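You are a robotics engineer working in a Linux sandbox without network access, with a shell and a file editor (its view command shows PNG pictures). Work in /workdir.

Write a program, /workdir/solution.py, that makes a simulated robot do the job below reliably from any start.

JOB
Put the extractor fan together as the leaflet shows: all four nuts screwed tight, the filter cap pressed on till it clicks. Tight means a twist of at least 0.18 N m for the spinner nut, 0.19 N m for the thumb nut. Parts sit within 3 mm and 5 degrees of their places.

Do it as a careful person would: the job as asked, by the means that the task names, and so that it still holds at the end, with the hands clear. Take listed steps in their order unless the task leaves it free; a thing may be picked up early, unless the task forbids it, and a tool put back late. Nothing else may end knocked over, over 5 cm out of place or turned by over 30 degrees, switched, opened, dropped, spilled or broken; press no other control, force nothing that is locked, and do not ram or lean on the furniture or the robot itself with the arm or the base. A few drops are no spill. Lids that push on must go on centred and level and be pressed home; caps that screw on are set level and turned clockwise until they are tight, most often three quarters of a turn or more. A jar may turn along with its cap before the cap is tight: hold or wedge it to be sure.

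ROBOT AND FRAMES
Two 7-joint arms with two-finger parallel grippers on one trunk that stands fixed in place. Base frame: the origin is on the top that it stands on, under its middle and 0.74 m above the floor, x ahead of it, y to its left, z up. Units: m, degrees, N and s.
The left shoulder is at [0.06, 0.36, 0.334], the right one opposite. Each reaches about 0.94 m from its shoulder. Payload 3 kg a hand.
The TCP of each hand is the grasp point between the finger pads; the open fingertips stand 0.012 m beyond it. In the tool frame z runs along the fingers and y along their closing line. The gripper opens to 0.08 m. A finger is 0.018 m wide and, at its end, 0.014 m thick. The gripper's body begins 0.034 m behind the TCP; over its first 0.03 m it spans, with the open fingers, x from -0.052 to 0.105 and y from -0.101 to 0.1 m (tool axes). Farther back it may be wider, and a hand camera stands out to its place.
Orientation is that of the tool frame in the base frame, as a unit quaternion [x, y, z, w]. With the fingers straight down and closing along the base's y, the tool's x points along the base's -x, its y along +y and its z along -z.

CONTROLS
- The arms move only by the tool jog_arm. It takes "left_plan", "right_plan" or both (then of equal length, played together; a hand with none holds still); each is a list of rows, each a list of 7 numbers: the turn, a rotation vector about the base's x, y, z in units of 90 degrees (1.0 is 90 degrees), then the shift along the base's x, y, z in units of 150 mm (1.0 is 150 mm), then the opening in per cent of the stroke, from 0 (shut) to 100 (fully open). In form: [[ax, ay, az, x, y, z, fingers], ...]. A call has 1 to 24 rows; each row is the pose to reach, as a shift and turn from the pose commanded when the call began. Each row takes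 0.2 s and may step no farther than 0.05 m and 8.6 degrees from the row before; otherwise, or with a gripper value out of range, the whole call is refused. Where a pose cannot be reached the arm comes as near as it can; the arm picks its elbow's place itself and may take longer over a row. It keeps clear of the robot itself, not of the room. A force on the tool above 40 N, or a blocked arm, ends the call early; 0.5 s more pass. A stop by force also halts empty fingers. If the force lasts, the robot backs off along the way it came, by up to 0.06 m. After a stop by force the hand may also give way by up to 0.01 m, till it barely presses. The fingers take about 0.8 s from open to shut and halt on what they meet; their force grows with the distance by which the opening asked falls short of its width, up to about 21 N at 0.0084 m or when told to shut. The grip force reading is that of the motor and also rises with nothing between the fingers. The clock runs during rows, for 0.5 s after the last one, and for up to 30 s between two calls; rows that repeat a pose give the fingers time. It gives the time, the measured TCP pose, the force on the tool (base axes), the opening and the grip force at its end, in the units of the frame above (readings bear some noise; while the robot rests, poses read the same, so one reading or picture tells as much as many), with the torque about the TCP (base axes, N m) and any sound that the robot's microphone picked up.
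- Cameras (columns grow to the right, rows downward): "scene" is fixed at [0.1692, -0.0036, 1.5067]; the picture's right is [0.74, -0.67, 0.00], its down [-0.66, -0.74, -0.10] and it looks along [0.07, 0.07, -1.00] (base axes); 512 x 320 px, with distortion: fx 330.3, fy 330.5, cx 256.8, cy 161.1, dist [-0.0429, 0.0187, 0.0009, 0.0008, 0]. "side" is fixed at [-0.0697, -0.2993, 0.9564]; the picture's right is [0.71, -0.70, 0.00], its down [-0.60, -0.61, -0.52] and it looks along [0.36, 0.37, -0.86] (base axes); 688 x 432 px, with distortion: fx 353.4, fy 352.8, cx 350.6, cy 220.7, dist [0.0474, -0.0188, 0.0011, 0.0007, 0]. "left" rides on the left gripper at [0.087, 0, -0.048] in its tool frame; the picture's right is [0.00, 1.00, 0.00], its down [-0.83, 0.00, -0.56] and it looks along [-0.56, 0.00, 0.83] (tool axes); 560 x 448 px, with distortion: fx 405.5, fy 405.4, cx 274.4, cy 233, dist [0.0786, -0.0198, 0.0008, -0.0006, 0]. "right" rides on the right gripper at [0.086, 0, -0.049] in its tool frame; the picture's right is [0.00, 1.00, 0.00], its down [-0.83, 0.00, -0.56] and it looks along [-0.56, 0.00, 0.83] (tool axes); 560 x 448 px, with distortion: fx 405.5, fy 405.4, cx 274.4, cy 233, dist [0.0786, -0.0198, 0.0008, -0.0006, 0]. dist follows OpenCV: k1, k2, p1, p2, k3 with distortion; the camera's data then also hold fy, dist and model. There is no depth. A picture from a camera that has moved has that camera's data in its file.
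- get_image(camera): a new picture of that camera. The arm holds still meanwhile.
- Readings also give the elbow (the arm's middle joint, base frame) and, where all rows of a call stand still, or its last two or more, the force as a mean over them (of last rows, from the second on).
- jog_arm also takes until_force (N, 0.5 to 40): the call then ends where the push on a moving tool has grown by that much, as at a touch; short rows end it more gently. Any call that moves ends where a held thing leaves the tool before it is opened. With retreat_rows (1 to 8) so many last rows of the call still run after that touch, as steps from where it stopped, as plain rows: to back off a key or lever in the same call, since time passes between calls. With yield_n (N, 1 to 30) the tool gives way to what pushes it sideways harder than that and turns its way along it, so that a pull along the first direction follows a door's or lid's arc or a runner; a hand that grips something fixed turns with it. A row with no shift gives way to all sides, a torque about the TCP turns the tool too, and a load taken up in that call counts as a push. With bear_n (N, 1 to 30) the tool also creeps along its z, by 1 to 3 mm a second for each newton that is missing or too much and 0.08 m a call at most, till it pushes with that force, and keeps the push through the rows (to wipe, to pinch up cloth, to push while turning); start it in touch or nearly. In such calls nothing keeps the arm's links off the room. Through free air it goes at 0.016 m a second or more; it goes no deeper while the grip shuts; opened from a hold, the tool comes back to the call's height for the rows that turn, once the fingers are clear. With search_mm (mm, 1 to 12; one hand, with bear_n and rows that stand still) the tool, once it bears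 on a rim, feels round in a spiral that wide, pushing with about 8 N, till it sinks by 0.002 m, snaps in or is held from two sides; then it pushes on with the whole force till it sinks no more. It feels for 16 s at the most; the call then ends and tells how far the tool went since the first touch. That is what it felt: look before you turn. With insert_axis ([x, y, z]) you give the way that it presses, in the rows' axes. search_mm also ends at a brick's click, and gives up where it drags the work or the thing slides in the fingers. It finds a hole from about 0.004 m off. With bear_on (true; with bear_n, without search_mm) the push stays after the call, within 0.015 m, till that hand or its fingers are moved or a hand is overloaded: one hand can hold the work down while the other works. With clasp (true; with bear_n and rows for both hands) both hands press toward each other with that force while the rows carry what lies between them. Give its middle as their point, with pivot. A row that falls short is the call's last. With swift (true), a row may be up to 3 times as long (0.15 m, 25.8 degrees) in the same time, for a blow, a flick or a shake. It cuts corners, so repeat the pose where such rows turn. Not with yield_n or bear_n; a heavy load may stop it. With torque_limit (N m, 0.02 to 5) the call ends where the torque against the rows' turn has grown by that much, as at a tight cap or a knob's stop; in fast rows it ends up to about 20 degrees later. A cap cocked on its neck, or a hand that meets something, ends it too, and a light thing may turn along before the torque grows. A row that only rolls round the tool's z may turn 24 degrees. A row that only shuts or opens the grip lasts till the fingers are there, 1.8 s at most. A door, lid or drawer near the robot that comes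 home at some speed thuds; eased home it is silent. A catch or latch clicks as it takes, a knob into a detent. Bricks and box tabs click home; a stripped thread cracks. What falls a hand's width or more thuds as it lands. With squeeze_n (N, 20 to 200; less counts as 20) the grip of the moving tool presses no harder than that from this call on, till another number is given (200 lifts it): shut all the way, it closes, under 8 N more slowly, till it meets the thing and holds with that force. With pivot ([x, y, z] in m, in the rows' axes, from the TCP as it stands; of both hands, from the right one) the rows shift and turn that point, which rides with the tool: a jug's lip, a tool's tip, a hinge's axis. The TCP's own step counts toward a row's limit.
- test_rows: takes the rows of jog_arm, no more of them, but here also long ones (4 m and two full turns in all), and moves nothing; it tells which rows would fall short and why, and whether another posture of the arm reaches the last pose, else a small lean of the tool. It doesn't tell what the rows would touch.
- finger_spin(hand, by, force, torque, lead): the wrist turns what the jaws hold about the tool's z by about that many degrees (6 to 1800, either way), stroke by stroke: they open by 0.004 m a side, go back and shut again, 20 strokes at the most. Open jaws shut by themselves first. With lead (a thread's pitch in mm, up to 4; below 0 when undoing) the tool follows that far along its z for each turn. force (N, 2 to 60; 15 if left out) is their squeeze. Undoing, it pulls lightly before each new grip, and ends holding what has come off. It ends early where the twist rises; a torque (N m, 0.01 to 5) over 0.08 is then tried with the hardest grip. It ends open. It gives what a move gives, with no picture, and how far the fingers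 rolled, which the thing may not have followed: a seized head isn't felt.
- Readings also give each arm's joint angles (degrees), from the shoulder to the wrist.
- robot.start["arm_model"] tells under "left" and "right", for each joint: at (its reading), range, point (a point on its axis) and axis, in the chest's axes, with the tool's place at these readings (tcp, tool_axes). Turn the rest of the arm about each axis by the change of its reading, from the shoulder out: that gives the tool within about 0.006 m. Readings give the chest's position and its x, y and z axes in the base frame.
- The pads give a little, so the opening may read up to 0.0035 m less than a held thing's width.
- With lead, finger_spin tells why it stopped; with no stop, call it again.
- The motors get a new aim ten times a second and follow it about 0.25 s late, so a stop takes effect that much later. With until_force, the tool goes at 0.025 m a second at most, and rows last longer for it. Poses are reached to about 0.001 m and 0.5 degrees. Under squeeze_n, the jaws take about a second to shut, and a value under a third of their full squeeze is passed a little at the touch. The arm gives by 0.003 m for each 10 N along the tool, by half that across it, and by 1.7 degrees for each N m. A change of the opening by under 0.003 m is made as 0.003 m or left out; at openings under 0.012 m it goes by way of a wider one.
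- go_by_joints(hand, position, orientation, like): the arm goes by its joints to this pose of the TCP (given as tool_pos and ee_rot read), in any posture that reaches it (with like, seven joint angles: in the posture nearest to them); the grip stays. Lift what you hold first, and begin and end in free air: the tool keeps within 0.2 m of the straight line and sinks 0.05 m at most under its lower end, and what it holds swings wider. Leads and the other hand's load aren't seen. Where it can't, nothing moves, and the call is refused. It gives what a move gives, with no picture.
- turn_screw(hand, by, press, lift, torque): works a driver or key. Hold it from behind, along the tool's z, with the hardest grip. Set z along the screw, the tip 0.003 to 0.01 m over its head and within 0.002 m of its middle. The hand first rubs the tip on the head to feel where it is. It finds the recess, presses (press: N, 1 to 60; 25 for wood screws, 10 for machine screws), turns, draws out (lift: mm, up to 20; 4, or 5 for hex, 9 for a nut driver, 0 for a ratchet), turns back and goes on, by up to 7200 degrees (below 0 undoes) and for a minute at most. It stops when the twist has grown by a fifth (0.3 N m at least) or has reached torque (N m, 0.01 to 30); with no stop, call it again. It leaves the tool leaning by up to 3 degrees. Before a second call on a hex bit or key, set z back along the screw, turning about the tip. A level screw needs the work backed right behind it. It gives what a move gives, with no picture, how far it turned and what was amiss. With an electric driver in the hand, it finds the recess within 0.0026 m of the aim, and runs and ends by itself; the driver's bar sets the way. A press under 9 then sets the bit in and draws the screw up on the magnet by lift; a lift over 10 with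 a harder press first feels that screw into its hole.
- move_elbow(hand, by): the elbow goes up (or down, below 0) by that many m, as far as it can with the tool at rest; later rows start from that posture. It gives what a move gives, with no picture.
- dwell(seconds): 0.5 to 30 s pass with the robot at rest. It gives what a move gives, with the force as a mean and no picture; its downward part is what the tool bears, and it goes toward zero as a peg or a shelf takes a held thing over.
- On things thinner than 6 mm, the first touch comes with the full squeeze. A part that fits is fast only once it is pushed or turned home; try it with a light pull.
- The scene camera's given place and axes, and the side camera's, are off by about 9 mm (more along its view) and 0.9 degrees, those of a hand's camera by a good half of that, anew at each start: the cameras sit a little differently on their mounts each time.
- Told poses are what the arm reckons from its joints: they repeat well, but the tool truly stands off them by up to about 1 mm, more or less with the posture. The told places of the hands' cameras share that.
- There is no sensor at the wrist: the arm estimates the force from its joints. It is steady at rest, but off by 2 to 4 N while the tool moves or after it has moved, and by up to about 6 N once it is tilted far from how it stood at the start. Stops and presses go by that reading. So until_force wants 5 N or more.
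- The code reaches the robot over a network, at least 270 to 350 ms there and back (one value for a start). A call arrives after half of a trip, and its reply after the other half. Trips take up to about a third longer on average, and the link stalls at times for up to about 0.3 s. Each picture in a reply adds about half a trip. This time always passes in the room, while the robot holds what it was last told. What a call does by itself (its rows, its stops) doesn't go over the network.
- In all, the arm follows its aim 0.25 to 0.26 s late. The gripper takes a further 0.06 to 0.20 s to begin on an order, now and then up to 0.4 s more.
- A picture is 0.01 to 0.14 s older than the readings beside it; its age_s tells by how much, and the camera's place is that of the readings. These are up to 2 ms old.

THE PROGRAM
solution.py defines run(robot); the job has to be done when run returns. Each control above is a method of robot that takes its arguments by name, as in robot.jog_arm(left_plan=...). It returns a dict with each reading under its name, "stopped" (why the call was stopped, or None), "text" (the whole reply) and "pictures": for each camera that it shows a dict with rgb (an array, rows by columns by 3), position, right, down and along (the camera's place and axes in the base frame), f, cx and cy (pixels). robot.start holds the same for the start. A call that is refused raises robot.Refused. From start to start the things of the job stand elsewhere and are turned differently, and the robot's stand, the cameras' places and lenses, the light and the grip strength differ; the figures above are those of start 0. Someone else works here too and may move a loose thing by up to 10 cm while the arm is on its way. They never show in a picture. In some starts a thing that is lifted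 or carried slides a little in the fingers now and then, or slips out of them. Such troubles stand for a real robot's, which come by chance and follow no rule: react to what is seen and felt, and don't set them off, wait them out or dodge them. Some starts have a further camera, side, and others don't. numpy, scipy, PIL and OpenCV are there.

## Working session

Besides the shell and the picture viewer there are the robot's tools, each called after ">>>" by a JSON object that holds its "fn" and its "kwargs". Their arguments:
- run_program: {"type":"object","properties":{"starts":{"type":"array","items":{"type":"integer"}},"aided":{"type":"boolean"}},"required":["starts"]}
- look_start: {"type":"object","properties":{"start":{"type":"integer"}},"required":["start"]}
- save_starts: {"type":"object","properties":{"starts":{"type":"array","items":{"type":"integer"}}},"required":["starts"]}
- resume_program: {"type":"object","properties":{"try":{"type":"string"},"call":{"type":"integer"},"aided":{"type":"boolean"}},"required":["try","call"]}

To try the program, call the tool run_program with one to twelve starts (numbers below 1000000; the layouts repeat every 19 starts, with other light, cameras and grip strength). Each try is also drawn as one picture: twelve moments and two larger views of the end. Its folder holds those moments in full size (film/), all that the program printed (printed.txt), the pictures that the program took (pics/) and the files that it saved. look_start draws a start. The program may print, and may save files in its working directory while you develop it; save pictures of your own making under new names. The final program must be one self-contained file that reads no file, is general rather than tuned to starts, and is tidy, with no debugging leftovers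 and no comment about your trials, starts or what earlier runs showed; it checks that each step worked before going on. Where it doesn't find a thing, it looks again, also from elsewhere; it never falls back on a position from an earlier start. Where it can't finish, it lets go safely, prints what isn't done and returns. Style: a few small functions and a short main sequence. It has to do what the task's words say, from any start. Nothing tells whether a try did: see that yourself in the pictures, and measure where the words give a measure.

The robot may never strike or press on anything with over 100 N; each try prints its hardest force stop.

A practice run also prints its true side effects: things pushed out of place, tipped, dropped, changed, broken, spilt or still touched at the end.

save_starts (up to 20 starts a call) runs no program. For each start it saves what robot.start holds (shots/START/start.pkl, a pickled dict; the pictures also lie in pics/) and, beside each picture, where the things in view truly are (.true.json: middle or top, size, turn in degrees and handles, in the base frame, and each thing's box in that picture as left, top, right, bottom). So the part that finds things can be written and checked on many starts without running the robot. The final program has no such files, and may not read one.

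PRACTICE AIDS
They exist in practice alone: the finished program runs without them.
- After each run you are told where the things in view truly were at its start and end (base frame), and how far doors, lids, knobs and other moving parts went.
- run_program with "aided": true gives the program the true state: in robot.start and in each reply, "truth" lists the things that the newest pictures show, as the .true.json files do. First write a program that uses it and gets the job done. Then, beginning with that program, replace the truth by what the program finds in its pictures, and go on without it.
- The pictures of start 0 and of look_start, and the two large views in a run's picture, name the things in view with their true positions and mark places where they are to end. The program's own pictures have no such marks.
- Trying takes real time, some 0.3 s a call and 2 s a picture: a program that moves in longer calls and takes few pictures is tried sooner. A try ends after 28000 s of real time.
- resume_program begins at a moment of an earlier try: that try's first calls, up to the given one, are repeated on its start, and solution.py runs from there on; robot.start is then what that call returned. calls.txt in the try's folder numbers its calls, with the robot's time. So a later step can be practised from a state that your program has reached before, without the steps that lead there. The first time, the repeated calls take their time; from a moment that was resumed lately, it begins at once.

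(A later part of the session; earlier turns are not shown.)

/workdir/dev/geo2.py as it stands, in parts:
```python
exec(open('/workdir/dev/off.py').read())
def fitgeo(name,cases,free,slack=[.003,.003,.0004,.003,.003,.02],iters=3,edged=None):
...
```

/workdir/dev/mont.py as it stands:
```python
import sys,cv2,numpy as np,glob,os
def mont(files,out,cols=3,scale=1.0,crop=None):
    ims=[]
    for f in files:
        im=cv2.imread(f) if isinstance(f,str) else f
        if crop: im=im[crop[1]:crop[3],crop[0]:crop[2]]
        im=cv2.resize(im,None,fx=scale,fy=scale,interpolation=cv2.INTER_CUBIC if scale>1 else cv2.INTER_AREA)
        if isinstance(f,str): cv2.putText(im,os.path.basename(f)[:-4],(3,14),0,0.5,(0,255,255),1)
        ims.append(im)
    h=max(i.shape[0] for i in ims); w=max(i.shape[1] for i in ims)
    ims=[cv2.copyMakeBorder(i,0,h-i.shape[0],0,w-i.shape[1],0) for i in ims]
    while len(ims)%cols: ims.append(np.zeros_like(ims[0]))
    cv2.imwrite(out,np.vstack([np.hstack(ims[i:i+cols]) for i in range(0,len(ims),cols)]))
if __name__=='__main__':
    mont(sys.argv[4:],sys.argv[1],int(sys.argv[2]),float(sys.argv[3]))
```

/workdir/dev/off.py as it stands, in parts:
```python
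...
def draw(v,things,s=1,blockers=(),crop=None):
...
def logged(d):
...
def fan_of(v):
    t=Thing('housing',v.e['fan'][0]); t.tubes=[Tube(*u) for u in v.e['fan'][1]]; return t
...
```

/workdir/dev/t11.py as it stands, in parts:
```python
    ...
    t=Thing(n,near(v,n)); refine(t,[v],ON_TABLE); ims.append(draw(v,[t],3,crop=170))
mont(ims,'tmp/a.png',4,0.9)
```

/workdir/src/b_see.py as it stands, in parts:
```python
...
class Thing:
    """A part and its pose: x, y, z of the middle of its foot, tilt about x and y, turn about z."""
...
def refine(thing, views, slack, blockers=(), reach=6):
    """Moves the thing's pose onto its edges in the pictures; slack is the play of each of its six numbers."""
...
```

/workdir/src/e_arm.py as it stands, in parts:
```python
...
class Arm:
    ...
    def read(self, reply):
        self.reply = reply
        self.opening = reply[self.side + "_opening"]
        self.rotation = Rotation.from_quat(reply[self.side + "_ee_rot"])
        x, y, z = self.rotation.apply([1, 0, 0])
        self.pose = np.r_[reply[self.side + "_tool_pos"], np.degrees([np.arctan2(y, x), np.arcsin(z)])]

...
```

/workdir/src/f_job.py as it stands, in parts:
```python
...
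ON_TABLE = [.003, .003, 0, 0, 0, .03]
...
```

```bash
cd /workdir; for s in 46 47 48 49; do echo == $s; grep -E "HELD|INSPECT|DONE|MISHAP|SETUP" runs/019_start$s/log.txt | cut -c1-120 | awk '{k=$3 $4 $5; if ($3=="HELD" && k==prev) next; prev=k; print}' | sed 's/  */ /g' | grep -v DONE | grep -v "filter is not"; done; sed -n '/ 432 /,/ 458 /p' runs/019_start42/log.txt | cut -c1-260
```

```text
== 46
 85 202.9 SETUP [ 0.39 -0.1 ]
 102 225.8 HELD impeller err [-0.2 -0.6] dz -0.5 tilt 0
 110 237.1 INSPECT impeller -0.1 0.43 err [-0.1 -1.2] dz -0.0 tilt 0
 114 237.1 MISHAP no hand gets at the spinner nut
 139 298.3 INSPECT spinner nut None 0.03 err [ 210.2 -380.7] dz -62.0 tilt 0
 145 308.1 MISHAP no hand gets at the spinner nut
 169 366.1 INSPECT spinner nut None 0.03 err [ 209.9 -380.7] dz -62.0 tilt 0
 175 375.3 MISHAP no hand gets at the spinner nut
 199 432.9 INSPECT spinner nut None 0.03 err [ 210.1 -380.9] dz -62.0 tilt 0
 205 441.8 MISHAP no hand gets at the spinner nut
 229 498.6 INSPECT spinner nut None 0.03 err [ 210.2 -380.7] dz -62.0 tilt 0
 235 507.6 MISHAP no hand gets at the spinner nut
 235 507.6 MISHAP five attempts failed
== 47
 82 191.8 MISHAP no hand gets at the thumb nut
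 82 191.8 MISHAP no hand gets at the thumb nut
 110 243.7 SETUP [ 0.406 -0.09 ]
 127 265.5 HELD impeller err [-2.9 -0.8] dz 0.8 tilt 0
 136 276.5 INSPECT impeller -0.2 0.37 err [-1.5 -0.6] dz -0.0 tilt 0
 151 296.5 HELD spinner nut err [ 0.1 -0.8] dz -0.1 tilt 0
 162 312.7 INSPECT spinner nut 5.3 0.43 err [ 0.5 -1.6] dz 6.0 tilt 0
 185 418.1 INSPECT spinner nut -1.2 0.4 err [ 0.6 -1.3] dz -0.0 tilt 0
 200 438.4 HELD sleeve err [-0.5 -0.9] dz 0.1 tilt 0
 211 454.7 INSPECT sleeve -0.9 0.56 err [ 0.4 -0.2] dz -0.0 tilt 0
 228 476.8 HELD sleeve err [ 0.2 -0.8] dz -0.0 tilt 0
 237 487.9 INSPECT sleeve -0.8 0.8 err [ 0.1 -0.2] dz -0.0 tilt 0
 257 519.6 HELD sleeve err [-0.1 0.2] dz 1.2 tilt 1
 266 531.3 INSPECT sleeve -0.9 0.52 err [0.5 0.5] dz -0.0 tilt 0
 284 578.1 HELD grille err [ 1.6 -0.6] dz 0.7 tilt 0 yaw 0.3
 293 588.1 INSPECT grille 1.0 0.34 err [1. 0.3] dz -0.0 tilt 0 yaw 0.6
 310 609.1 HELD thumb nut err [0.8 0.9] dz 0.0 tilt 0
 319 618.6 INSPECT thumb nut 5.5 0.26 err [2.2 0.5] dz 6.0 tilt 0
 341 724.9 INSPECT thumb nut 0.0 0.47 err [0.9 2.4] dz -0.0 tilt 0
 358 745.7 HELD thumb nut err [1.2 1. ] dz -0.6 tilt 1
 369 762.5 INSPECT thumb nut 2.8 0.4 err [-0.1 -1.8] dz 6.0 tilt 0
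 387 890.6 MISHAP the thumb nut does not get tight
 413 943.1 INSPECT thumb nut 0.4 0.36 err [0.6 0.7] dz -0.0 tilt 0
 424 995.2 INSPECT thumb nut -0.0 0.49 err [1.3 1.5] dz -0.0 tilt 0
 440 1016.1 HELD thumb nut err [1. 0.3] dz -0.0 tilt 0
 449 1025.8 INSPECT thumb nut 5.6 0.52 err [1. 1.1] dz 6.0 tilt 0
 473 1145.1 INSPECT thumb nut -0.0 0.53 err [1.4 1.4] dz -0.0 tilt 0
 490 1168.5 HELD filter err [0.4 0.5] dz 0.1 tilt 1
 499 1181.1 INSPECT filter 3.3 0.37 err [2.1 1. ] dz -0.0 tilt 0
 526 1238.0 INSPECT filter 2.7 0.33 err [1.2 0.2] dz -0.0 tilt 0
 552 1293.0 INSPECT filter 2.9 0.34 err [1.2 0.5] dz -0.0 tilt 0
 578 1347.5 INSPECT filter 3.1 0.37 err [1.5 1.2] dz -0.0 tilt 0
 604 1405.6 INSPECT filter 2.5 0.33 err [1. 0.1] dz -0.0 tilt 0
 604 1405.6 MISHAP five attempts failed
== 48
 69 185.4 SETUP [ 0.42 -0.152]
 75 191.1 MISHAP the impeller is not where it was
 100 260.1 INSPECT impeller None 0.1 err [ 281.6 -210.7] dz -36.0 tilt 0
 117 283.9 HELD impeller err [-1.1 -1.2] dz -0.2 tilt 0
 125 293.9 INSPECT impeller -0.6 0.37 err [-0.6 0.2] dz 0.0 tilt 0
 140 315.3 HELD spinner nut err [-0.2 0.3] dz -0.2 tilt 0
 147 322.6 INSPECT spinner nut 5.4 0.45 err [ 1.6 -0. ] dz 6.0 tilt 0
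 169 427.6 INSPECT spinner nut -1.6 0.35 err [ 0.8 -0.3] dz 0.0 tilt 0
 184 449.9 HELD sleeve err [-1.3 -0. ] dz 1.1 tilt 1
 195 469.0 INSPECT sleeve -1.3 0.75 err [ 1.3 -0.5] dz 0.0 tilt 0
 212 492.0 HELD sleeve err [ 0.5 -1.9] dz 0.8 tilt 0
 222 507.9 INSPECT sleeve -1.1 0.61 err [0.9 0.3] dz 0.0 tilt 0
 241 540.4 HELD sleeve err [-0.2 0.8] dz 0.6 tilt 0
 253 561.3 INSPECT sleeve 0.1 0.64 err [0.5 1.5] dz 0.0 tilt 0
 273 606.2 HELD grille err [-0.8 -1.3] dz 0.7 tilt 1 yaw -0.1
 282 616.7 INSPECT grille 1.1 0.37 err [ 0.2 -0.1] dz 0.0 tilt 0 yaw 0.6
 297 636.2 HELD thumb nut err [-0.2 0.9] dz 0.3 tilt 1
 306 646.0 INSPECT thumb nut 4.0 0.21 err [-0.3 -1.9] dz 6.0 tilt 0
 327 777.7 INSPECT thumb nut 0.4 0.44 err [ 0.1 -0.1] dz 0.0 tilt 0
 344 799.8 HELD thumb nut err [0.5 0.1] dz 0.5 tilt 0
 353 809.5 INSPECT thumb nut 6.5 0.52 err [0.6 0.4] dz 6.0 tilt 0
 379 908.4 INSPECT thumb nut 0.7 0.43 err [1. 0.6] dz 0.0 tilt 0
 397 933.5 HELD thumb nut err [0.3 0.1] dz -0.3 tilt 0
 406 943.4 INSPECT thumb nut 3.5 0.2 err [ 1.5 -1.5] dz 6.0 tilt 0
 426 1094.7 MISHAP the thumb nut does not get tight
 453 1154.3 INSPECT thumb nut None 0.12 err [-3.9 7.1] dz 0.0 tilt 0
 453 1154.3 MISHAP no hand gets at the thumb nut
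 479 1210.7 INSPECT thumb nut None 0.11 err [-3.8 7.5] dz 0.0 tilt 0
 479 1210.7 MISHAP no hand gets at the thumb nut
 505 1266.8 INSPECT thumb nut None 0.14 err [-5.2 10.4] dz 0.0 tilt 0
 505 1266.8 MISHAP no hand gets at the thumb nut
 531 1326.0 INSPECT thumb nut None 0.11 err [-3.9 7.5] dz 0.0 tilt 0
 531 1326.0 MISHAP no hand gets at the thumb nut
 531 1326.0 MISHAP five attempts failed
== 49
 104 232.8 SETUP [0.332 0. ]
 121 253.3 HELD impeller err [ 1. -0.6] dz -0.1 tilt 1
 129 263.1 INSPECT impeller 0.4 0.31 err [1. 0.1] dz -0.0 tilt 0
 144 286.6 HELD spinner nut err [-0.5 0.9] dz 0.1 tilt 0
 152 296.4 INSPECT spinner nut 5.5 0.54 err [-0.6 1.2] dz 6.0 tilt 0
 173 399.9 INSPECT spinner nut -0.3 0.38 err [-1.8 1.1] dz -0.0 tilt 0
 193 431.5 HELD sleeve err [ 0.1 -0.2] dz -0.2 tilt 2
 204 451.9 INSPECT sleeve -0.5 0.29 err [ 0.1 -0.6] dz -0.0 tilt 0
 220 479.4 HELD sleeve err [0.5 0.5] dz -0.1 tilt 0
 230 495.2 INSPECT sleeve -3.3 0.46 err [-1.8 -4. ] dz -0.0 tilt 0
 230 495.2 MISHAP no hand gets at the sleeve
 256 558.6 INSPECT sleeve None 0.03 err [ 111. -105.3] dz -0.0 tilt 0
 256 558.6 MISHAP no hand gets at the sleeve
 282 623.7 INSPECT sleeve None 0.02 err [ 110.8 -105.4] dz -0.0 tilt 0
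 282 623.7 MISHAP no hand gets at the sleeve
 308 686.1 INSPECT sleeve None 0.02 err [ 111. -105.2] dz -0.0 tilt 0
 308 686.1 MISHAP no hand gets at the sleeve
 334 751.5 INSPECT sleeve None 0.04 err [ 111. -105.6] dz -0.0 tilt 0
 334 751.5 MISHAP no hand gets at the sleeve
 334 751.5 MISHAP five attempts failed
 432  968.7 HELD thumb nut  err [-0.7  0.6] dz -0.3 tilt 1
 432  968.7 LOC housing [0.3703 0.09   0.6094] sup 0.68 n 171  err [-0.7  1. ] dz 0.5 tilt 0 yaw -0.1
 433  970.6   . r jog_  [0.2914 0.1276 0.1341] w 0.0245 F [0.4, -0.8, 0.0] q [ 50  17  14 130  -8  34 -39] 
 434  970.6 HELD thumb nut  err [-0.7  1.6] dz -0.6 tilt 0
 434  970.6 LOC housing [0.3704 0.09   0.6097] sup 0.58 n 167  err [-0.6  1. ] dz 0.5 tilt 0 yaw -0.1
 435  972.4   . r jog_  [0.2899 0.127  0.1017] w 0.0245 F [-2.0, -2.2, -1.3] q [ 52  21  12 130  -8  30 -40] 
 436  973.5   . r jog_  [0.2915 0.1272 0.1028] w 0.0245 F [-1.1, -1.6, -1.8] q [ 53  21  12 129  -9  31 -39] 
 437  974.5   . r jog_  [0.2906 0.1273 0.1025] w 0.0245 F [-0.2, -1.3, -2.4] q [ 52  21  12 129  -8  30 -40] 
 438  976.2    r jog_ {'until_force': 8} [0.2908 0.1273 0.0924] w 0.0245 F [0.5, -0.7, 1.2] q [ 52  22  12 130  -9  29 -39] ['stopped in row 4 (right hand): the force on the tool changed by as much as was asked']
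 439  977.9   . r jog_  [0.2908 0.1273 0.0924] w 0.0425 F [1.2, 0.1, 0.9] q [ 52  22  12 130  -9  29 -39] 
 440  979.1   . r jog_  [0.2903 0.1272 0.1624] w 0.0425 F [-0.5, -1.0, 0.6] q [ 50  13  14 130  -5  37 -42] 
 441  979.1 LOC housing [0.3701 0.09   0.5749] sup 0.53 n 119  err [-0.9  1. ] dz 0.5 tilt 0 yaw -2.1
 441  979.1 INSPECT thumb nut 3.4 0.14  err [0.7 4.1] dz 6.0 tilt 0
 442  984.5   . r jog_  [0.2918 0.1303 0.1293] w 0.0425 F [1.0, 0.3, -1.3] q [  31   21   33  128  -20   36 -171] 
 443  986.5    r go_b {'position': [0.2918, 0.1303, 0.1293], 'orientation': [0.8209626470493195, 0.5709740212730346, 0.0, 0.0029998635093154186], 'like': [np.float64(64.69653746859375), 10, 0, 128.3, 0, 35.7, np.float64(-184.9396881093228)]} [0.2917 0.1304 0.1
 444  987.6   . r jog_  [0.2918 0.1301 0.09  ] w 0.0425 F [0.4, 0.2, -1.4] q [  61   23    4  129   -3   29 -183] 
 445  991.7   . r jog_  [0.2898 0.1313 0.0889] w 0.0248 F [-3.7, 4.5, 0.2] q [113  34 -46 126  42  37  63] 
 446  995.8   . r jog_  [0.2912 0.1305 0.0889] w 0.0357 F [0.5, -1.0, 0.6] q [  61   23    4  129   -3   28 -184] 
 447  999.6   . r jog_  [0.2921 0.1297 0.0881] w 0.0245 F [0.4, -0.5, -0.9] q [113  34 -46 126  42  37  63] 
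 448 1003.4   . r jog_  [0.2919 0.1294 0.0879] w 0.0355 F [0.5, -1.5, -2.4] q [  61   23    3  129   -3   28 -183] 
 449 1007.2   . r jog_  [0.2917 0.1298 0.0875] w 0.0245 F [0.1, -1.0, -1.2] q [113  34 -46 126  42  37  63] 
 450 1010.9   . r jog_  [0.2914 0.1302 0.0877] w 0.0355 F [1.3, -1.9, 0.6] q [  62   23    3  129   -3   28 -183] 
 451 1013.2   . r jog_  [0.2914 0.1297 0.0876] w 0.0355 F [0.3, 0.0, 0.6] q [ 86  24 -20 128  17  30 -67] 
 452 1015.1   . r jog_  [0.2916 0.1297 0.0877] w 0.0245 F [0.7, -0.1, -1.1] q [  78   23  -12  128   10   29 -107] 
 453 1035.2    r fing {'by': 400, 'lead': 1.0, 'torque': 0.22} [0.2914 0.1295 0.0863] w 0.039 F [0.6, -1.7, 0.9] q [ 93  26 -27 128  23  31 104] ['fingers rolled: 400.0', 'strokes: 3']
 454 1073.7    r fing {'by': 400, 'lead': 1.0, 'torque': 0.22} [0.2917 0.1296 0.0843] w 0.0387 F [2.0, -1.4, 0.5] q [ 52  24  12 128 -11  29 -12] ['fingers rolled: 400.0', 'strokes: 4']
 455 1103.2    r fing {'by': 400, 'lead': 1.0, 'torque': 0.22} [0.2912 0.1295 0.0839] w 0.039 F [0.3, -0.3, -1.7] q [ 60  23   4 129  -4  28  24] ['fingers rolled: 400.0', 'strokes: 4']
 456 1104.5   . r jog_  [0.2912 0.1295 0.0838] w 0.043 F [0.2, 0.0, -1.4] q [ 60  23   4 129  -4  28  24] 
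 457 1105.8   . r jog_  [0.2912 0.129  0.1541] w 0.043 F [1.0, -0.5, -2.2] q [ 59  14   6 129  -2  37  23] 
 457 1105.8 MISHAP the thumb nut does not get tight
 458 1111.7   . r jog_  [ 0.4299 -0.3664  0.4698] w 0.043 F [0.0, 1.4, -2.0] q [ 23 -13 -22 110  -2 115   5] 
```

```bash
cd /workdir; L(){ awk -v a=$2 -v b=$3 '$1>=a && $1<=b' runs/019_start$1/log.txt | cut -c1-${4:-230}; echo; }; L 46 110 114; L 47 70 84; L 49 228 231;  L 44 48 57; L 48 69 76; L 45 495 502; L 45 352 355
```

```text
 110  237.1 LOC housing [ 0.3899 -0.1002  1.6775] sup 0.57 n 678  err [-1.1 -0.2] dz 0.5 tilt 0 yaw 0.1
 110  237.1 INSPECT impeller -0.1 0.43  err [-0.1 -1.2] dz -0.0 tilt 0
 110  237.1 DONE impeller 0  err [-0.1 -1.2] dz -0.0 tilt 0
 111  237.1    test: right hand would fall short: row 4, 5, 6 (row 4: the arm would meet the other arm; short by 0.025 m and 3.0 degrees; no clear posture reaches the last pose from here; it does with the tool turned by [
 112  237.1    test: right hand would fall short: row 4, 5, 6 (row 4: the arm would meet the other arm; short by 0.025 m and 3.0 degrees; no clear posture reaches the last pose from here; it does with the tool turned by [
 113  237.1    test: right hand would fall short: row 4, 5, 6 (row 4: the arm would meet the other arm; short by 0.025 m and 2.0 degrees; no clear posture reaches the last pose from here; it does with the tool turned by [
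 114  237.1    test: right hand would fall short: row 4, 5, 6 (row 4: the arm would meet the other arm; short by 0.025 m and 4.0 degrees; no clear posture reaches the last pose from here; it does with the tool turned by [
 114  237.1 MISHAP no hand gets at the spinner nut

  70  176.7    l go_b {'position': [0.2644, -0.2207, 0.0896], 'orientation': [0.7668259502616943, 0.6418543156036607, 0.0, 0.000999773077264269], 'like': [np.float64(70.60849334268205), 10, 0, 111.3, 0, 40.0, np.float64(-29.531054
  71  176.7 PLAN thumb nut left [  0.525 -44.447   0.016 -65.553   0.   ]
  72  180.3   . l jog_  [ 0.4353 -0.0073  0.1162] w 0.0429 F [0.6, 0.6, 1.6] q [ 48  17  -3 132   2  31 -66] 
  73  180.3 LOC thumb nut [ 0.4356 -0.0053 -0.    ] sup 0.57 n 120  err [1.6 1.7] dz 0.0 tilt 0
  74  182.1   . l jog_  [ 0.4356 -0.0054  0.0559] w 0.0429 F [0.6, 0.3, 1.6] q [ 48  25  -4 132   4  23 -69] 
  75  182.1 LOC thumb nut [ 0.4353 -0.0061 -0.    ] sup 0.44 n 164  err [1.3 0.9] dz -0.0 tilt 0
  76  183.8   . l jog_  [ 0.4356 -0.0068  0.0358] w 0.0429 F [0.8, 0.7, 1.6] q [ 48  29  -4 130   4  21 -68] 
  77  185.4    l jog_ {'until_force': 8} [ 0.4354 -0.0063  0.016 ] w 0.0429 F [0.8, 0.7, 1.6] q [ 48  32  -3 130   4  19 -68] 
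  78  186.4   . l jog_  [ 0.4351 -0.0065  0.0161] w 0.0429 F [0.8, 0.5, 2.1] q [ 47  32  -2 130   5  18 -69] 
  79  187.4   . l jog_  [ 0.4356 -0.0049  0.0158] w 0.0429 F [0.9, 0.2, 2.0] q [ 48  32  -3 130   4  18 -69] 
  80  188.4   . l jog_  [ 0.4351 -0.0066  0.0162] w 0.0429 F [1.5, 0.4, 1.8] q [ 48  32  -3 130   5  19 -69] 
  81  190.4   . l jog_  [ 0.4355 -0.0066  0.0162] w 0.0248 F [0.4, 0.7, 2.2] q [ 48  32  -3 130   4  20 -69] 
  82  191.8   . l jog_  [ 0.4346 -0.0059  0.0411] w 0.0248 F [0.7, 1.0, 1.0] q [ 48  28  -3 131   4  22 -68] 
  82  191.8 MISHAP no hand gets at the thumb nut
  82  191.8 MISHAP no hand gets at the thumb nut
  83  191.8 PLAN thumb nut left [  0.69  -41.827   0.016 -18.173   0.   ]
  84  195.2   . l jog_  [ 0.5748 -0.1004  0.0363] w 0.0248 F [0.8, 1.4, 0.8] q [ 53  49 -13  91  15  41 -27] 

 228  494.0   . l jog_  [0.244  0.0174 0.0649] w 0.0351 F [-0.2, -1.8, 0.5] q [ 54  11   6 157  -5  12 -45] 
 229  495.2   . l jog_  [0.2438 0.0183 0.1344] w 0.0351 F [-0.9, -0.9, -0.6] q [ 53  -4   9 159   1  24 -49] 
 230  495.2 LOC housing [ 0.3286 -0.003   0.8531] sup 0.62 n 353  err [-1.4 -1. ] dz 0.5 tilt 0 yaw 1.9
 230  495.2 INSPECT sleeve -3.3 0.46  err [-1.8 -4. ] dz -0.0 tilt 0
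 230  495.2 DONE sleeve 1  err [-1.8 -4. ] dz -0.0 tilt 0
 230  495.2 MISHAP no hand gets at the sleeve
 231  501.6   . l jog_  [0.3972 0.4353 0.4605] w 0.0351 F [0.5, 0.6, 1.0] q [  8 -19 -17 117  -5 112   1] 

  48  112.8    r jog_  [0.3621 0.1341 0.135 ] w 0.08 F [1.0, 0.9, 0.8] q [  48   22   11  121   -7   38 -178] ['head pan, tilt: [15.8, 63.1]']
  50  119.0    r jog_  [ 0.4783 -0.1493  0.3902] w 0.08 F [-0.4, 1.6, 1.0] q [ 28 -15   4 127 -17  70 -79] ['head pan, tilt: [15.8, 63.1]']
  51  123.3    r jog_  [ 0.419  -0.3907  0.4801] w 0.08 F [1.2, 2.0, 0.2] q [  3 -12  -7 108   0 118   1] ['head pan, tilt: [15.8, 63.1]']
  51  123.3 SURVEY [('housing', [0.298, 0.337]), ('sleeve', [0.468, 0.324]), ('cap', [0.586, 0.556]), ('grille', [0.329, 0.567]), ('sleeve', [0.44, 0.233]), ('thumb nut', [0.212, -0.026]), ('thumb nut', [0.292, 0.124]), ('thumb nu
  52  123.3 PLAN thumb nut left [  0.429 -43.111   0.016 -46.889   0.   ]
  53  158.9    l jog_  [0.373  0.0673 0.1164] w 0.0429 F [-0.6, 0.0, 0.4] q [ 14   6  28 151  -6  24 -42] ['head pan, tilt: [15.8, 63.1]']
  54  158.9 LOC thumb nut [ 0.3722  0.0671 -0.    ] sup 0.64 n 124  err [-0.8  1.1] dz -0.0 tilt 0
  55  160.9    l jog_  [0.3729 0.0673 0.0554] w 0.0429 F [-0.7, 0.2, 0.7] q [ 19  18  20 149 -22  16 -31] ['head pan, tilt: [15.8, 63.1]']
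  56  160.9 LOC thumb nut [ 0.3722  0.0671 -0.    ] sup 0.00 n 176  err [53.2 56.1] dz -0.0 tilt 0
  56  160.9 MISHAP the thumb nut is not where it was
  57  167.6    l jog_  [0.3888 0.4649 0.4684] w 0.0429 F [-1.6, -0.1, 3.5] q [-23 -17   6 115  -1 114  -4] ['head pan, tilt: [15.8, 63.1]']

  69  185.4    r go_b {'position': [0.4198, -0.1517, 0.1351], 'orientation': [-0.6429328170307471, 0.7659199655451825, 0.0, 0.0019997910327550455], 'like': [np.float64(30.067955094888895), 10, 0, 152.6, 0, 28.7, np.float64(-49.954
  69  185.4 SETUP [ 0.42  -0.152]
  70  185.4 PLAN impeller right [ 0.43  68.436  0.028 51.564  0.   ]
  71  185.4 PLAN impeller right [ 0.43  68.436  0.028 51.564  0.   ]
  72  189.4   . r jog_  [0.2173 0.0392 0.1272] w 0.0578 F [-1.1, -0.3, -1.3] q [ 35   4  32 151  -4  26 -48] 
  73  189.4 LOC impeller [0.2189 0.0388 0.    ] sup 0.63 n 173  err [ 0.9 -2.2] dz 0.0 tilt 0
  74  191.1   . r jog_  [0.2191 0.0384 0.0685] w 0.0578 F [-0.4, -0.3, -0.5] q [ 40  16  24 150 -21  17 -36] 
  75  191.1 LOC impeller [0.2189 0.0388 0.    ] sup 0.02 n 214  err [ 69.9 -19.2] dz 0.0 tilt 0
  75  191.1 MISHAP the impeller is not where it was
  76  197.6   . r jog_  [ 0.4272 -0.3367  0.4586] w 0.0578 F [0.7, -0.8, -2.1] q [ -4 -14   8 113  -1 111  -7] 

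 495 1264.3 LOC housing [ 0.3262  0.0153 -0.4115] sup 0.58 n 135  err [-0.8 -0.7] dz 0.5 tilt 0 yaw 0.4
 495 1264.3 INSPECT filter 2.3 0.51  err [-0.8 -0.7] dz 0.0 tilt 0
 495 1264.3 DONE filter 0  err [-0.8 -0.7] dz 0.0 tilt 0
 496 1264.3 PLAN cap left [  0.472  10.094   0.015 -50.094   0.   ]
 497 1264.3 PLAN cap left [  0.472  10.094   0.015 -50.094   0.   ]
 498 1270.4   . l jog_  [0.5243 0.4429 0.1153] w 0.0673 F [0.0, 2.4, 1.5] q [ -5  11  -5 143   2  26 -51] 
 499 1270.4 LOC cap [0.5248 0.444  0.0001] sup 0.49 n 196  err [-1.2 -0. ] dz 0.5 tilt 0
 500 1272.2   . l jog_  [0.5252 0.4439 0.0552] w 0.0673 F [-0.3, 2.2, -0.6] q [ -6  20  -3 142   4  18 -53] 
 501 1272.2 LOC cap [0.5247 0.4441 0.0002] sup 0.20 n 278  err [-1.3  0.1] dz 0.5 tilt 0
 501 1272.2 MISHAP the cap is not where it was
 502 1277.6   . l jog_  [0.3751 0.4874 0.4799] w 0.0673 F [0.7, 1.8, 0.8] q [-17 -16  -4 113  -1 117   1] 

 352  859.2   . r jog_  [ 0.4103 -0.0195  0.0852] w 0.0428 F [1.1, 0.4, 3.3] q [ 44  17   0 140   0  23  27] 
 353  860.4   . r jog_  [ 0.4101 -0.0199  0.1558] w 0.0428 F [0.8, 0.1, 0.4] q [ 44   7   0 140   0  33  27] 
 354  860.4 LOC housing [ 0.3292  0.0151 -0.3953] sup 0.54 n 108  err [0.2 1.1] dz 0.5 tilt 0 yaw 0.4
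 354  860.4 INSPECT thumb nut 0.1 0.4  err [0.4 1.2] dz 0.0 tilt 0
 354  860.4 DONE thumb nut 0  err [0.4 1.2] dz 0.0 tilt 0
 354  860.4 MISHAP no hand gets at the thumb nut
 355  865.9   . r jog_  [ 0.4186 -0.3912  0.48  ] w 0.0428 F [2.1, 3.0, 0.7] q [ 23 -14 -25 109  -3 118   6] 
```

```bash
cd /workdir; cat > dev/t12.py <<'EOF'
exec(open('/workdir/dev/off.py').read())
ims=[]
for s,n in ((45,501),(44,56),(48,75),(42,441),(42,270),(43,494)):
    V=logged(f'runs/019_start{s}'); v=V[n]
    im=draw(v,[fan_of(v)] if s in(42,43) else [],1); cv2.putText(im,f'{s}/{n}',(5,20),0,.7,(0,0,255),2); ims.append(im)
mont(ims,'tmp/a.png',3,1)
EOF
python dev/t12.py; grep "test:" runs/019_start46/log.txt | head -2; grep SURVEY runs/019_start45/log.txt | tail -2 | cut -c1-400; grep SURVEY runs/019_start49/log.txt | tail -1 | cut -c1-500;  grep SURVEY runs/019_start46/log.txt | tail -1 | cut -c1-500
```

```text
 111  237.1    test: right hand would fall short: row 4, 5, 6 (row 4: the arm would meet the other arm; short by 0.025 m and 3.0 degrees; no clear posture reaches the last pose from here; it does with the tool turned by [
 112  237.1    test: right hand would fall short: row 4, 5, 6 (row 4: the arm would meet the other arm; short by 0.025 m and 3.0 degrees; no clear posture reaches the last pose from here; it does with the tool turned by [
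 371  889.7 SURVEY [('housing', [0.329, 0.015]), ('cap', [0.525, 0.443]), ('thumb nut', [0.458, -0.171]), ('thumb nut', [0.484, -0.309]), ('filter', [0.272, -0.318])] wall 0.69 [array([-0.0004, -0.0037, -0.0002,  0.0003,  0.0077,  0.0067]), array([ 0.0008,  0.0032, -0.007 , -0.0063, -0.0007,  0.0022])]
 518 1300.5 SURVEY [('housing', [0.326, 0.016]), ('cap', [0.525, 0.443])] wall 0.69 [array([-0.0004, -0.0037, -0.0002,  0.0003,  0.0077,  0.0067]), array([ 0.0008,  0.0032, -0.007 , -0.0063, -0.0007,  0.0022])]
 326  718.0 SURVEY [('housing', [0.329, -0.001]), ('grille', [0.273, 0.558]), ('thumb nut', [0.497, -0.004]), ('sleeve', [0.393, 0.751]), ('cap', [0.54, 0.688]), ('thumb nut', [0.584, -0.002]), ('thumb nut', [0.462, 0.098]), ('filter', [0.172, -0.109])] wall 0.886 [array([ 0.0056, -0.0036, -0.0018, -0.0124, -0.0041,  0.0019]), array([ 0.0023, -0.0059, -0.0112, -0.0024,  0.0136,  0.0081])]
 221  467.6 SURVEY [('housing', [0.39, -0.1]), ('sleeve', [0.505, 0.642]), ('grille', [0.113, 0.646]), ('sleeve', [0.461, 0.621]), ('sleeve', [0.421, 0.45]), ('cap', [0.384, 0.636]), ('thumb nut', [0.467, 0.045]), ('thumb nut', [0.344, 0.143]), ('filter', [0.187, -0.116]), ('thumb nut', [0.327, 0.057]), ('spinner nut', [0.181, 0.28])] wall 0.858 [array([-0.0087,  0.0028, -0.0061, -0.004 ,  0.008 ,  0.0059]), array([-0.0056,  0.0068,  0.0007, -0.0037,  0.007 , -0.0036])]
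```

View /workdir/tmp/a.png

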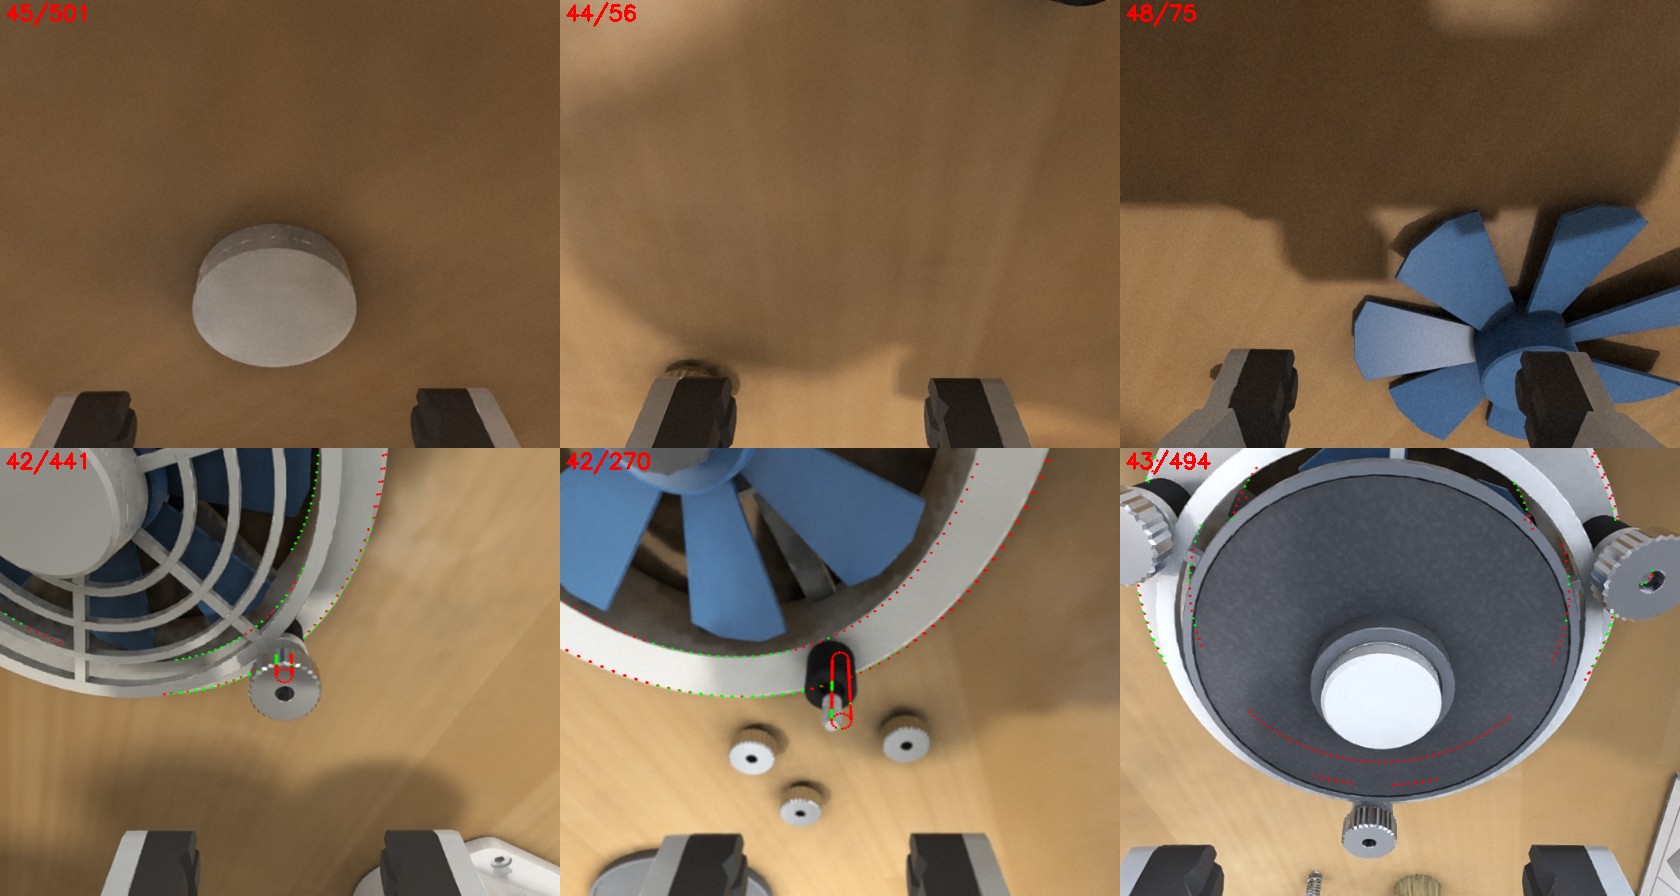

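```bash
cd /workdir; grep -E "LOC (cap|filter|grille)" runs/019_start4*/log.txt | cut -c15-130; python - <<'EOF'
exec(open('/workdir/dev/off.py').read())
V=logged('runs/019_start45')
for t in V[501].e['truth']+V[495].e['truth']: print(t)
EOF
```

```text
42/log.txt: 300  640.0 LOC grille [0.2329 0.6539 1.1633] sup 0.39 n 2175  err [-1.2  0.6] dz -0.0 tilt 0 yaw 0.6
42/log.txt: 302  646.5 LOC grille [0.2333 0.6539 1.1607] sup 0.28 n 2118  err [-0.9  0.6] dz -0.0 tilt 0 yaw 0.5
42/log.txt: 338  736.2 LOC grille [0.2329 0.6559 1.1303] sup 0.40 n 2174  err [-1.1  0.6] dz -0.0 tilt 0 yaw -0.2
42/log.txt: 340  741.8 LOC grille [0.2333 0.6559 1.1281] sup 0.25 n 2132  err [-0.7  0.5] dz -0.0 tilt 0 yaw -0.4
43/log.txt: 266  568.9 LOC grille [0.3134 0.6636 0.0257] sup 0.46 n 2275  err [ 1.8 -0.7] dz -0.0 tilt 0 yaw 0.5
43/log.txt: 268  570.9 LOC grille [0.3133 0.6638 0.0263] sup 0.33 n 2185  err [ 1.7 -0.5] dz -0.0 tilt 0 yaw 0.5
43/log.txt: 473 1168.2 LOC filter [ 0.179  -0.0421 -0.0003] sup 0.54 n 686  err [-0.  -0.1] dz 0.5 tilt 0
43/log.txt: 475 1170.1 LOC filter [ 0.1789 -0.0422 -0.0009] sup 0.41 n 820  err [-0.1 -0.2] dz 0.5 tilt 0
44/log.txt: 286  633.0 LOC grille [0.3303 0.5667 1.0899] sup 0.44 n 2157  err [-0.2  0.3] dz -0.0 tilt 0 yaw 0.4
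44/log.txt: 288  642.0 LOC grille [0.3303 0.5667 1.0905] sup 0.27 n 2106  err [-0.2  0.3] dz -0.0 tilt 0 yaw 0.5
44/log.txt: 469 1198.5 LOC filter [ 0.3498 -0.2402 -0.0002] sup 0.55 n 675  err [-0.2  0.8] dz 0.5 tilt 0
44/log.txt: 471 1200.5 LOC filter [ 0.3499 -0.24   -0.0005] sup 0.46 n 815  err [-0.1  1. ] dz 0.5 tilt 0
45/log.txt: 240  536.8 LOC grille [0.2388 0.4733 0.8946] sup 0.50 n 2309  err [ 0.2 -0.6] dz 0.0 tilt 0 yaw 0.3
45/log.txt: 242  538.6 LOC grille [0.2389 0.4734 0.8954] sup 0.42 n 1868  err [ 0.3 -0.5] dz 0.0 tilt 0 yaw 0.3
45/log.txt: 257  558.9 LOC grille [0.3466 0.5257 6.493 ] sup 0.46 n 2213  err [-0.3 -1.3] dz 0.0 tilt 0 yaw 0.0
45/log.txt: 259  561.0 LOC grille [0.3467 0.5255 6.49  ] sup 0.39 n 2230  err [-0.3 -1.5] dz 0.0 tilt 0 yaw -0.2
45/log.txt: 476 1236.1 LOC filter [ 0.2708 -0.3196  0.0001] sup 0.54 n 691  err [-1.2 -0.6] dz 0.5 tilt 0
45/log.txt: 478 1237.9 LOC filter [ 0.2707 -0.3196  0.0006] sup 0.49 n 800  err [-1.3 -0.6] dz 0.5 tilt 0
45/log.txt: 499 1270.4 LOC cap [0.5248 0.444  0.0001] sup 0.49 n 196  err [-1.2 -0. ] dz 0.5 tilt 0
45/log.txt: 501 1272.2 LOC cap [0.5247 0.4441 0.0002] sup 0.20 n 278  err [-1.3  0.1] dz 0.5 tilt 0
47/log.txt:  55  156.0 LOC filter [ 0.3275 -0.1875  0.0001] sup 0.52 n 690  err [0.5 1.5] dz 0.5 tilt 0
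47/log.txt:  57  157.8 LOC filter [ 0.3272 -0.1878  0.0003] sup 0.45 n 796  err [0.2 1.2] dz 0.5 tilt 0
47/log.txt: 271  543.0 LOC grille [0.3018 0.6584 0.7206] sup 0.40 n 2276  err [0.6 1.1] dz -0.0 tilt 0 yaw 0.3
47/log.txt: 273  551.1 LOC grille [0.3018 0.6586 0.7225] sup 0.25 n 2323  err [0.6 1.3] dz -0.0 tilt 0 yaw 0.4
47/log.txt: 477 1151.3 LOC filter [ 0.2655 -0.2214 -0.0001] sup 0.52 n 690  err [1.5 0.6] dz 0.5 tilt 0
47/log.txt: 479 1153.1 LOC filter [ 0.2653 -0.2218 -0.0008] sup 0.43 n 796  err [1.3 0.2] dz 0.5 tilt 0
48/log.txt: 258  572.0 LOC grille [0.4932 0.6416 1.5319] sup 0.46 n 2190  err [1.2 0.6] dz -0.0 tilt 0 yaw -0.2
48/log.txt: 260  573.9 LOC grille [0.4933 0.6415 1.5329] sup 0.29 n 2252  err [1.4 0.5] dz -0.0 tilt 0 yaw -0.2
49/log.txt:  55  153.8 LOC filter [ 0.3434 -0.1337 -0.0004] sup 0.45 n 687  err [-0.6 -0.7] dz 0.5 tilt 0
49/log.txt:  57  155.8 LOC filter [ 0.3434 -0.134  -0.0013] sup 0.34 n 794  err [-0.6 -1. ] dz 0.5 tilt 0
{'name': 'fan housing', 'centre': [0.327, 0.016, 0.042], 'size': [0.196, 0.196, 0.083], 'yaw': -114.0, 'tilt': 0, 'foot_top_z': [0.0, 0.083]}
{'name': 'impeller', 'centre': [0.328, 0.015, 0.049], 'size': [0.138, 0.142, 0.026], 'yaw': -27.0, 'tilt': 0, 'foot_top_z': [0.036, 0.062]}
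{'name': 'rubber sleeve', 'centre': [0.408, -0.02, 0.056], 'size': [0.018, 0.018, 0.02], 'yaw': 81.0, 'tilt': 0, 'foot_top_z': [0.046, 0.066]}
{'name': 'rubber sleeve', 'centre': [0.318, 0.103, 0.056], 'size': [0.018, 0.018, 0.02], 'yaw': 177.0, 'tilt': 0, 'foot_top_z': [0.046, 0.066]}
{'name': 'rubber sleeve', 'centre': [0.256, -0.036, 0.056], 'size': [0.018, 0.018, 0.02], 'yaw': -170.0, 'tilt': 0, 'foot_top_z': [0.046, 0.066]}
{'name': 'fan grille', 'centre': [0.32, 0.01, 0.081], 'size': [0.173, 0.178, 0.03], 'yaw': 126.0, 'tilt': 0, 'foot_top_z': [0.066, 0.096]}
{'name': 'grease filter', 'centre': [0.327, 0.016, 0.079], 'size': [0.138, 0.138, 0.017], 'yaw': -154.0, 'tilt': 0, 'foot_top_z': [0.071, 0.088]}
{'name': 'spinner nut', 'centre': [0.327, 0.016, 0.072], 'size': [0.028, 0.028, 0.02], 'yaw': -136.0, 'tilt': 0, 'foot_top_z': [0.062, 0.082]}
{'name': 'thumb nut', 'centre': [0.408, -0.02, 0.079], 'size': [0.026, 0.026, 0.016], 'yaw': 121.0, 'tilt': 0, 'foot_top_z': [0.071, 0.087]}
{'name': 'thumb nut', 'centre': [0.318, 0.103, 0.079], 'size': [0.026, 0.026, 0.016], 'yaw': -150.0, 'tilt': 0, 'foot_top_z': [0.071, 0.087]}
{'name': 'thumb nut', 'centre': [0.256, -0.036, 0.079], 'size': [0.026, 0.026, 0.016], 'yaw': -70.0, 'tilt': 0, 'foot_top_z': [0.071, 0.087]}
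{'name': 'filter cap', 'centre': [0.526, 0.444, 0.009], 'size': [0.05, 0.05, 0.017], 'yaw': -94.0, 'tilt': 0, 'foot_top_z': [0.0, 0.017]}
{'name': 'leaflet', 'centre': [0.605, 0.031, 0.133], 'size': [0.42, 0.193, 0.265], 'yaw': -94.0, 'tilt': 0, 'foot_top_z': [0.0, 0.265]}
{'name': 'fan housing', 'centre': [0.327, 0.016, 0.042], 'size': [0.196, 0.196, 0.083], 'yaw': -114.0, 'tilt': 0, 'foot_top_z': [0.0, 0.083]}
{'name': 'impeller', 'centre': [0.328, 0.015, 0.049], 'size': [0.138, 0.142, 0.026], 'yaw': -27.0, 'tilt': 0, 'foot_top_z': [0.036, 0.062]}
{'name': 'rubber sleeve', 'centre': [0.408, -0.02, 0.056], 'size': [0.018, 0.018, 0.02], 'yaw': 81.0, 'tilt': 0, 'foot_top_z': [0.046, 0.066]}
{'name': 'rubber sleeve', 'centre': [0.318, 0.103, 0.056], 'size': [0.018, 0.018, 0.02], 'yaw': 177.0, 'tilt': 0, 'foot_top_z': [0.046, 0.066]}
{'name': 'rubber sleeve', 'centre': [0.256, -0.036, 0.056], 'size': [0.018, 0.018, 0.02], 'yaw': -170.0, 'tilt': 0, 'foot_top_z': [0.046, 0.066]}
{'name': 'fan grille', 'centre': [0.32, 0.01, 0.081], 'size': [0.173, 0.178, 0.03], 'yaw': 126.0, 'tilt': 0, 'foot_top_z': [0.066, 0.096]}
{'name': 'grease filter', 'centre': [0.327, 0.016, 0.079], 'size': [0.138, 0.138, 0.017], 'yaw': -154.0, 'tilt': 0, 'foot_top_z': [0.071, 0.088]}
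{'name': 'spinner nut', 'centre': [0.327, 0.016, 0.072], 'size': [0.028, 0.028, 0.02], 'yaw': -136.0, 'tilt': 0, 'foot_top_z': [0.062, 0.082]}
{'name': 'thumb nut', 'centre': [0.408, -0.02, 0.079], 'size': [0.026, 0.026, 0.016], 'yaw': 121.0, 'tilt': 0, 'foot_top_z': [0.071, 0.087]}
{'name': 'thumb nut', 'centre': [0.318, 0.103, 0.079], 'size': [0.026, 0.026, 0.016], 'yaw': -150.0, 'tilt': 0, 'foot_top_z': [0.071, 0.087]}
{'name': 'thumb nut', 'centre': [0.256, -0.036, 0.079], 'size': [0.026, 0.026, 0.016], 'yaw': -70.0, 'tilt': 0, 'foot_top_z': [0.071, 0.087]}
{'name': 'filter cap', 'centre': [0.526, 0.444, 0.009], 'size': [0.05, 0.05, 0.017], 'yaw': -94.0, 'tilt': 0, 'foot_top_z': [0.0, 0.017]}
{'name': 'leaflet', 'centre': [0.605, 0.031, 0.133], 'size': [0.42, 0.193, 0.265], 'yaw': -94.0, 'tilt': 0, 'foot_top_z': [0.0, 0.265]}
```

```bash
cd /workdir; cat > dev/t13.py <<'EOF'
exec(open('/workdir/dev/off.py').read())
def near(v,name):
    P=[p for n,p in v.e['loose'] if n==name]; return min(P,key=lambda p:np.linalg.norm(p[:2]-v.tcp[:2]))
ims=[]
for s,n,name in ((43,268,'grille'),(45,478,'filter'),(45,259,'grille'),(47,57,'filter')):
    V=logged(f'runs/019_start{s}'); v=V[n]; t=Thing(name,near(v,name)); refine(t,[v],ON_TABLE)
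    ims.append(draw(v,[t],2))
mont(ims,'tmp/a.png',2,0.85)
EOF
python dev/t13.py
```

```text
(no output)
```

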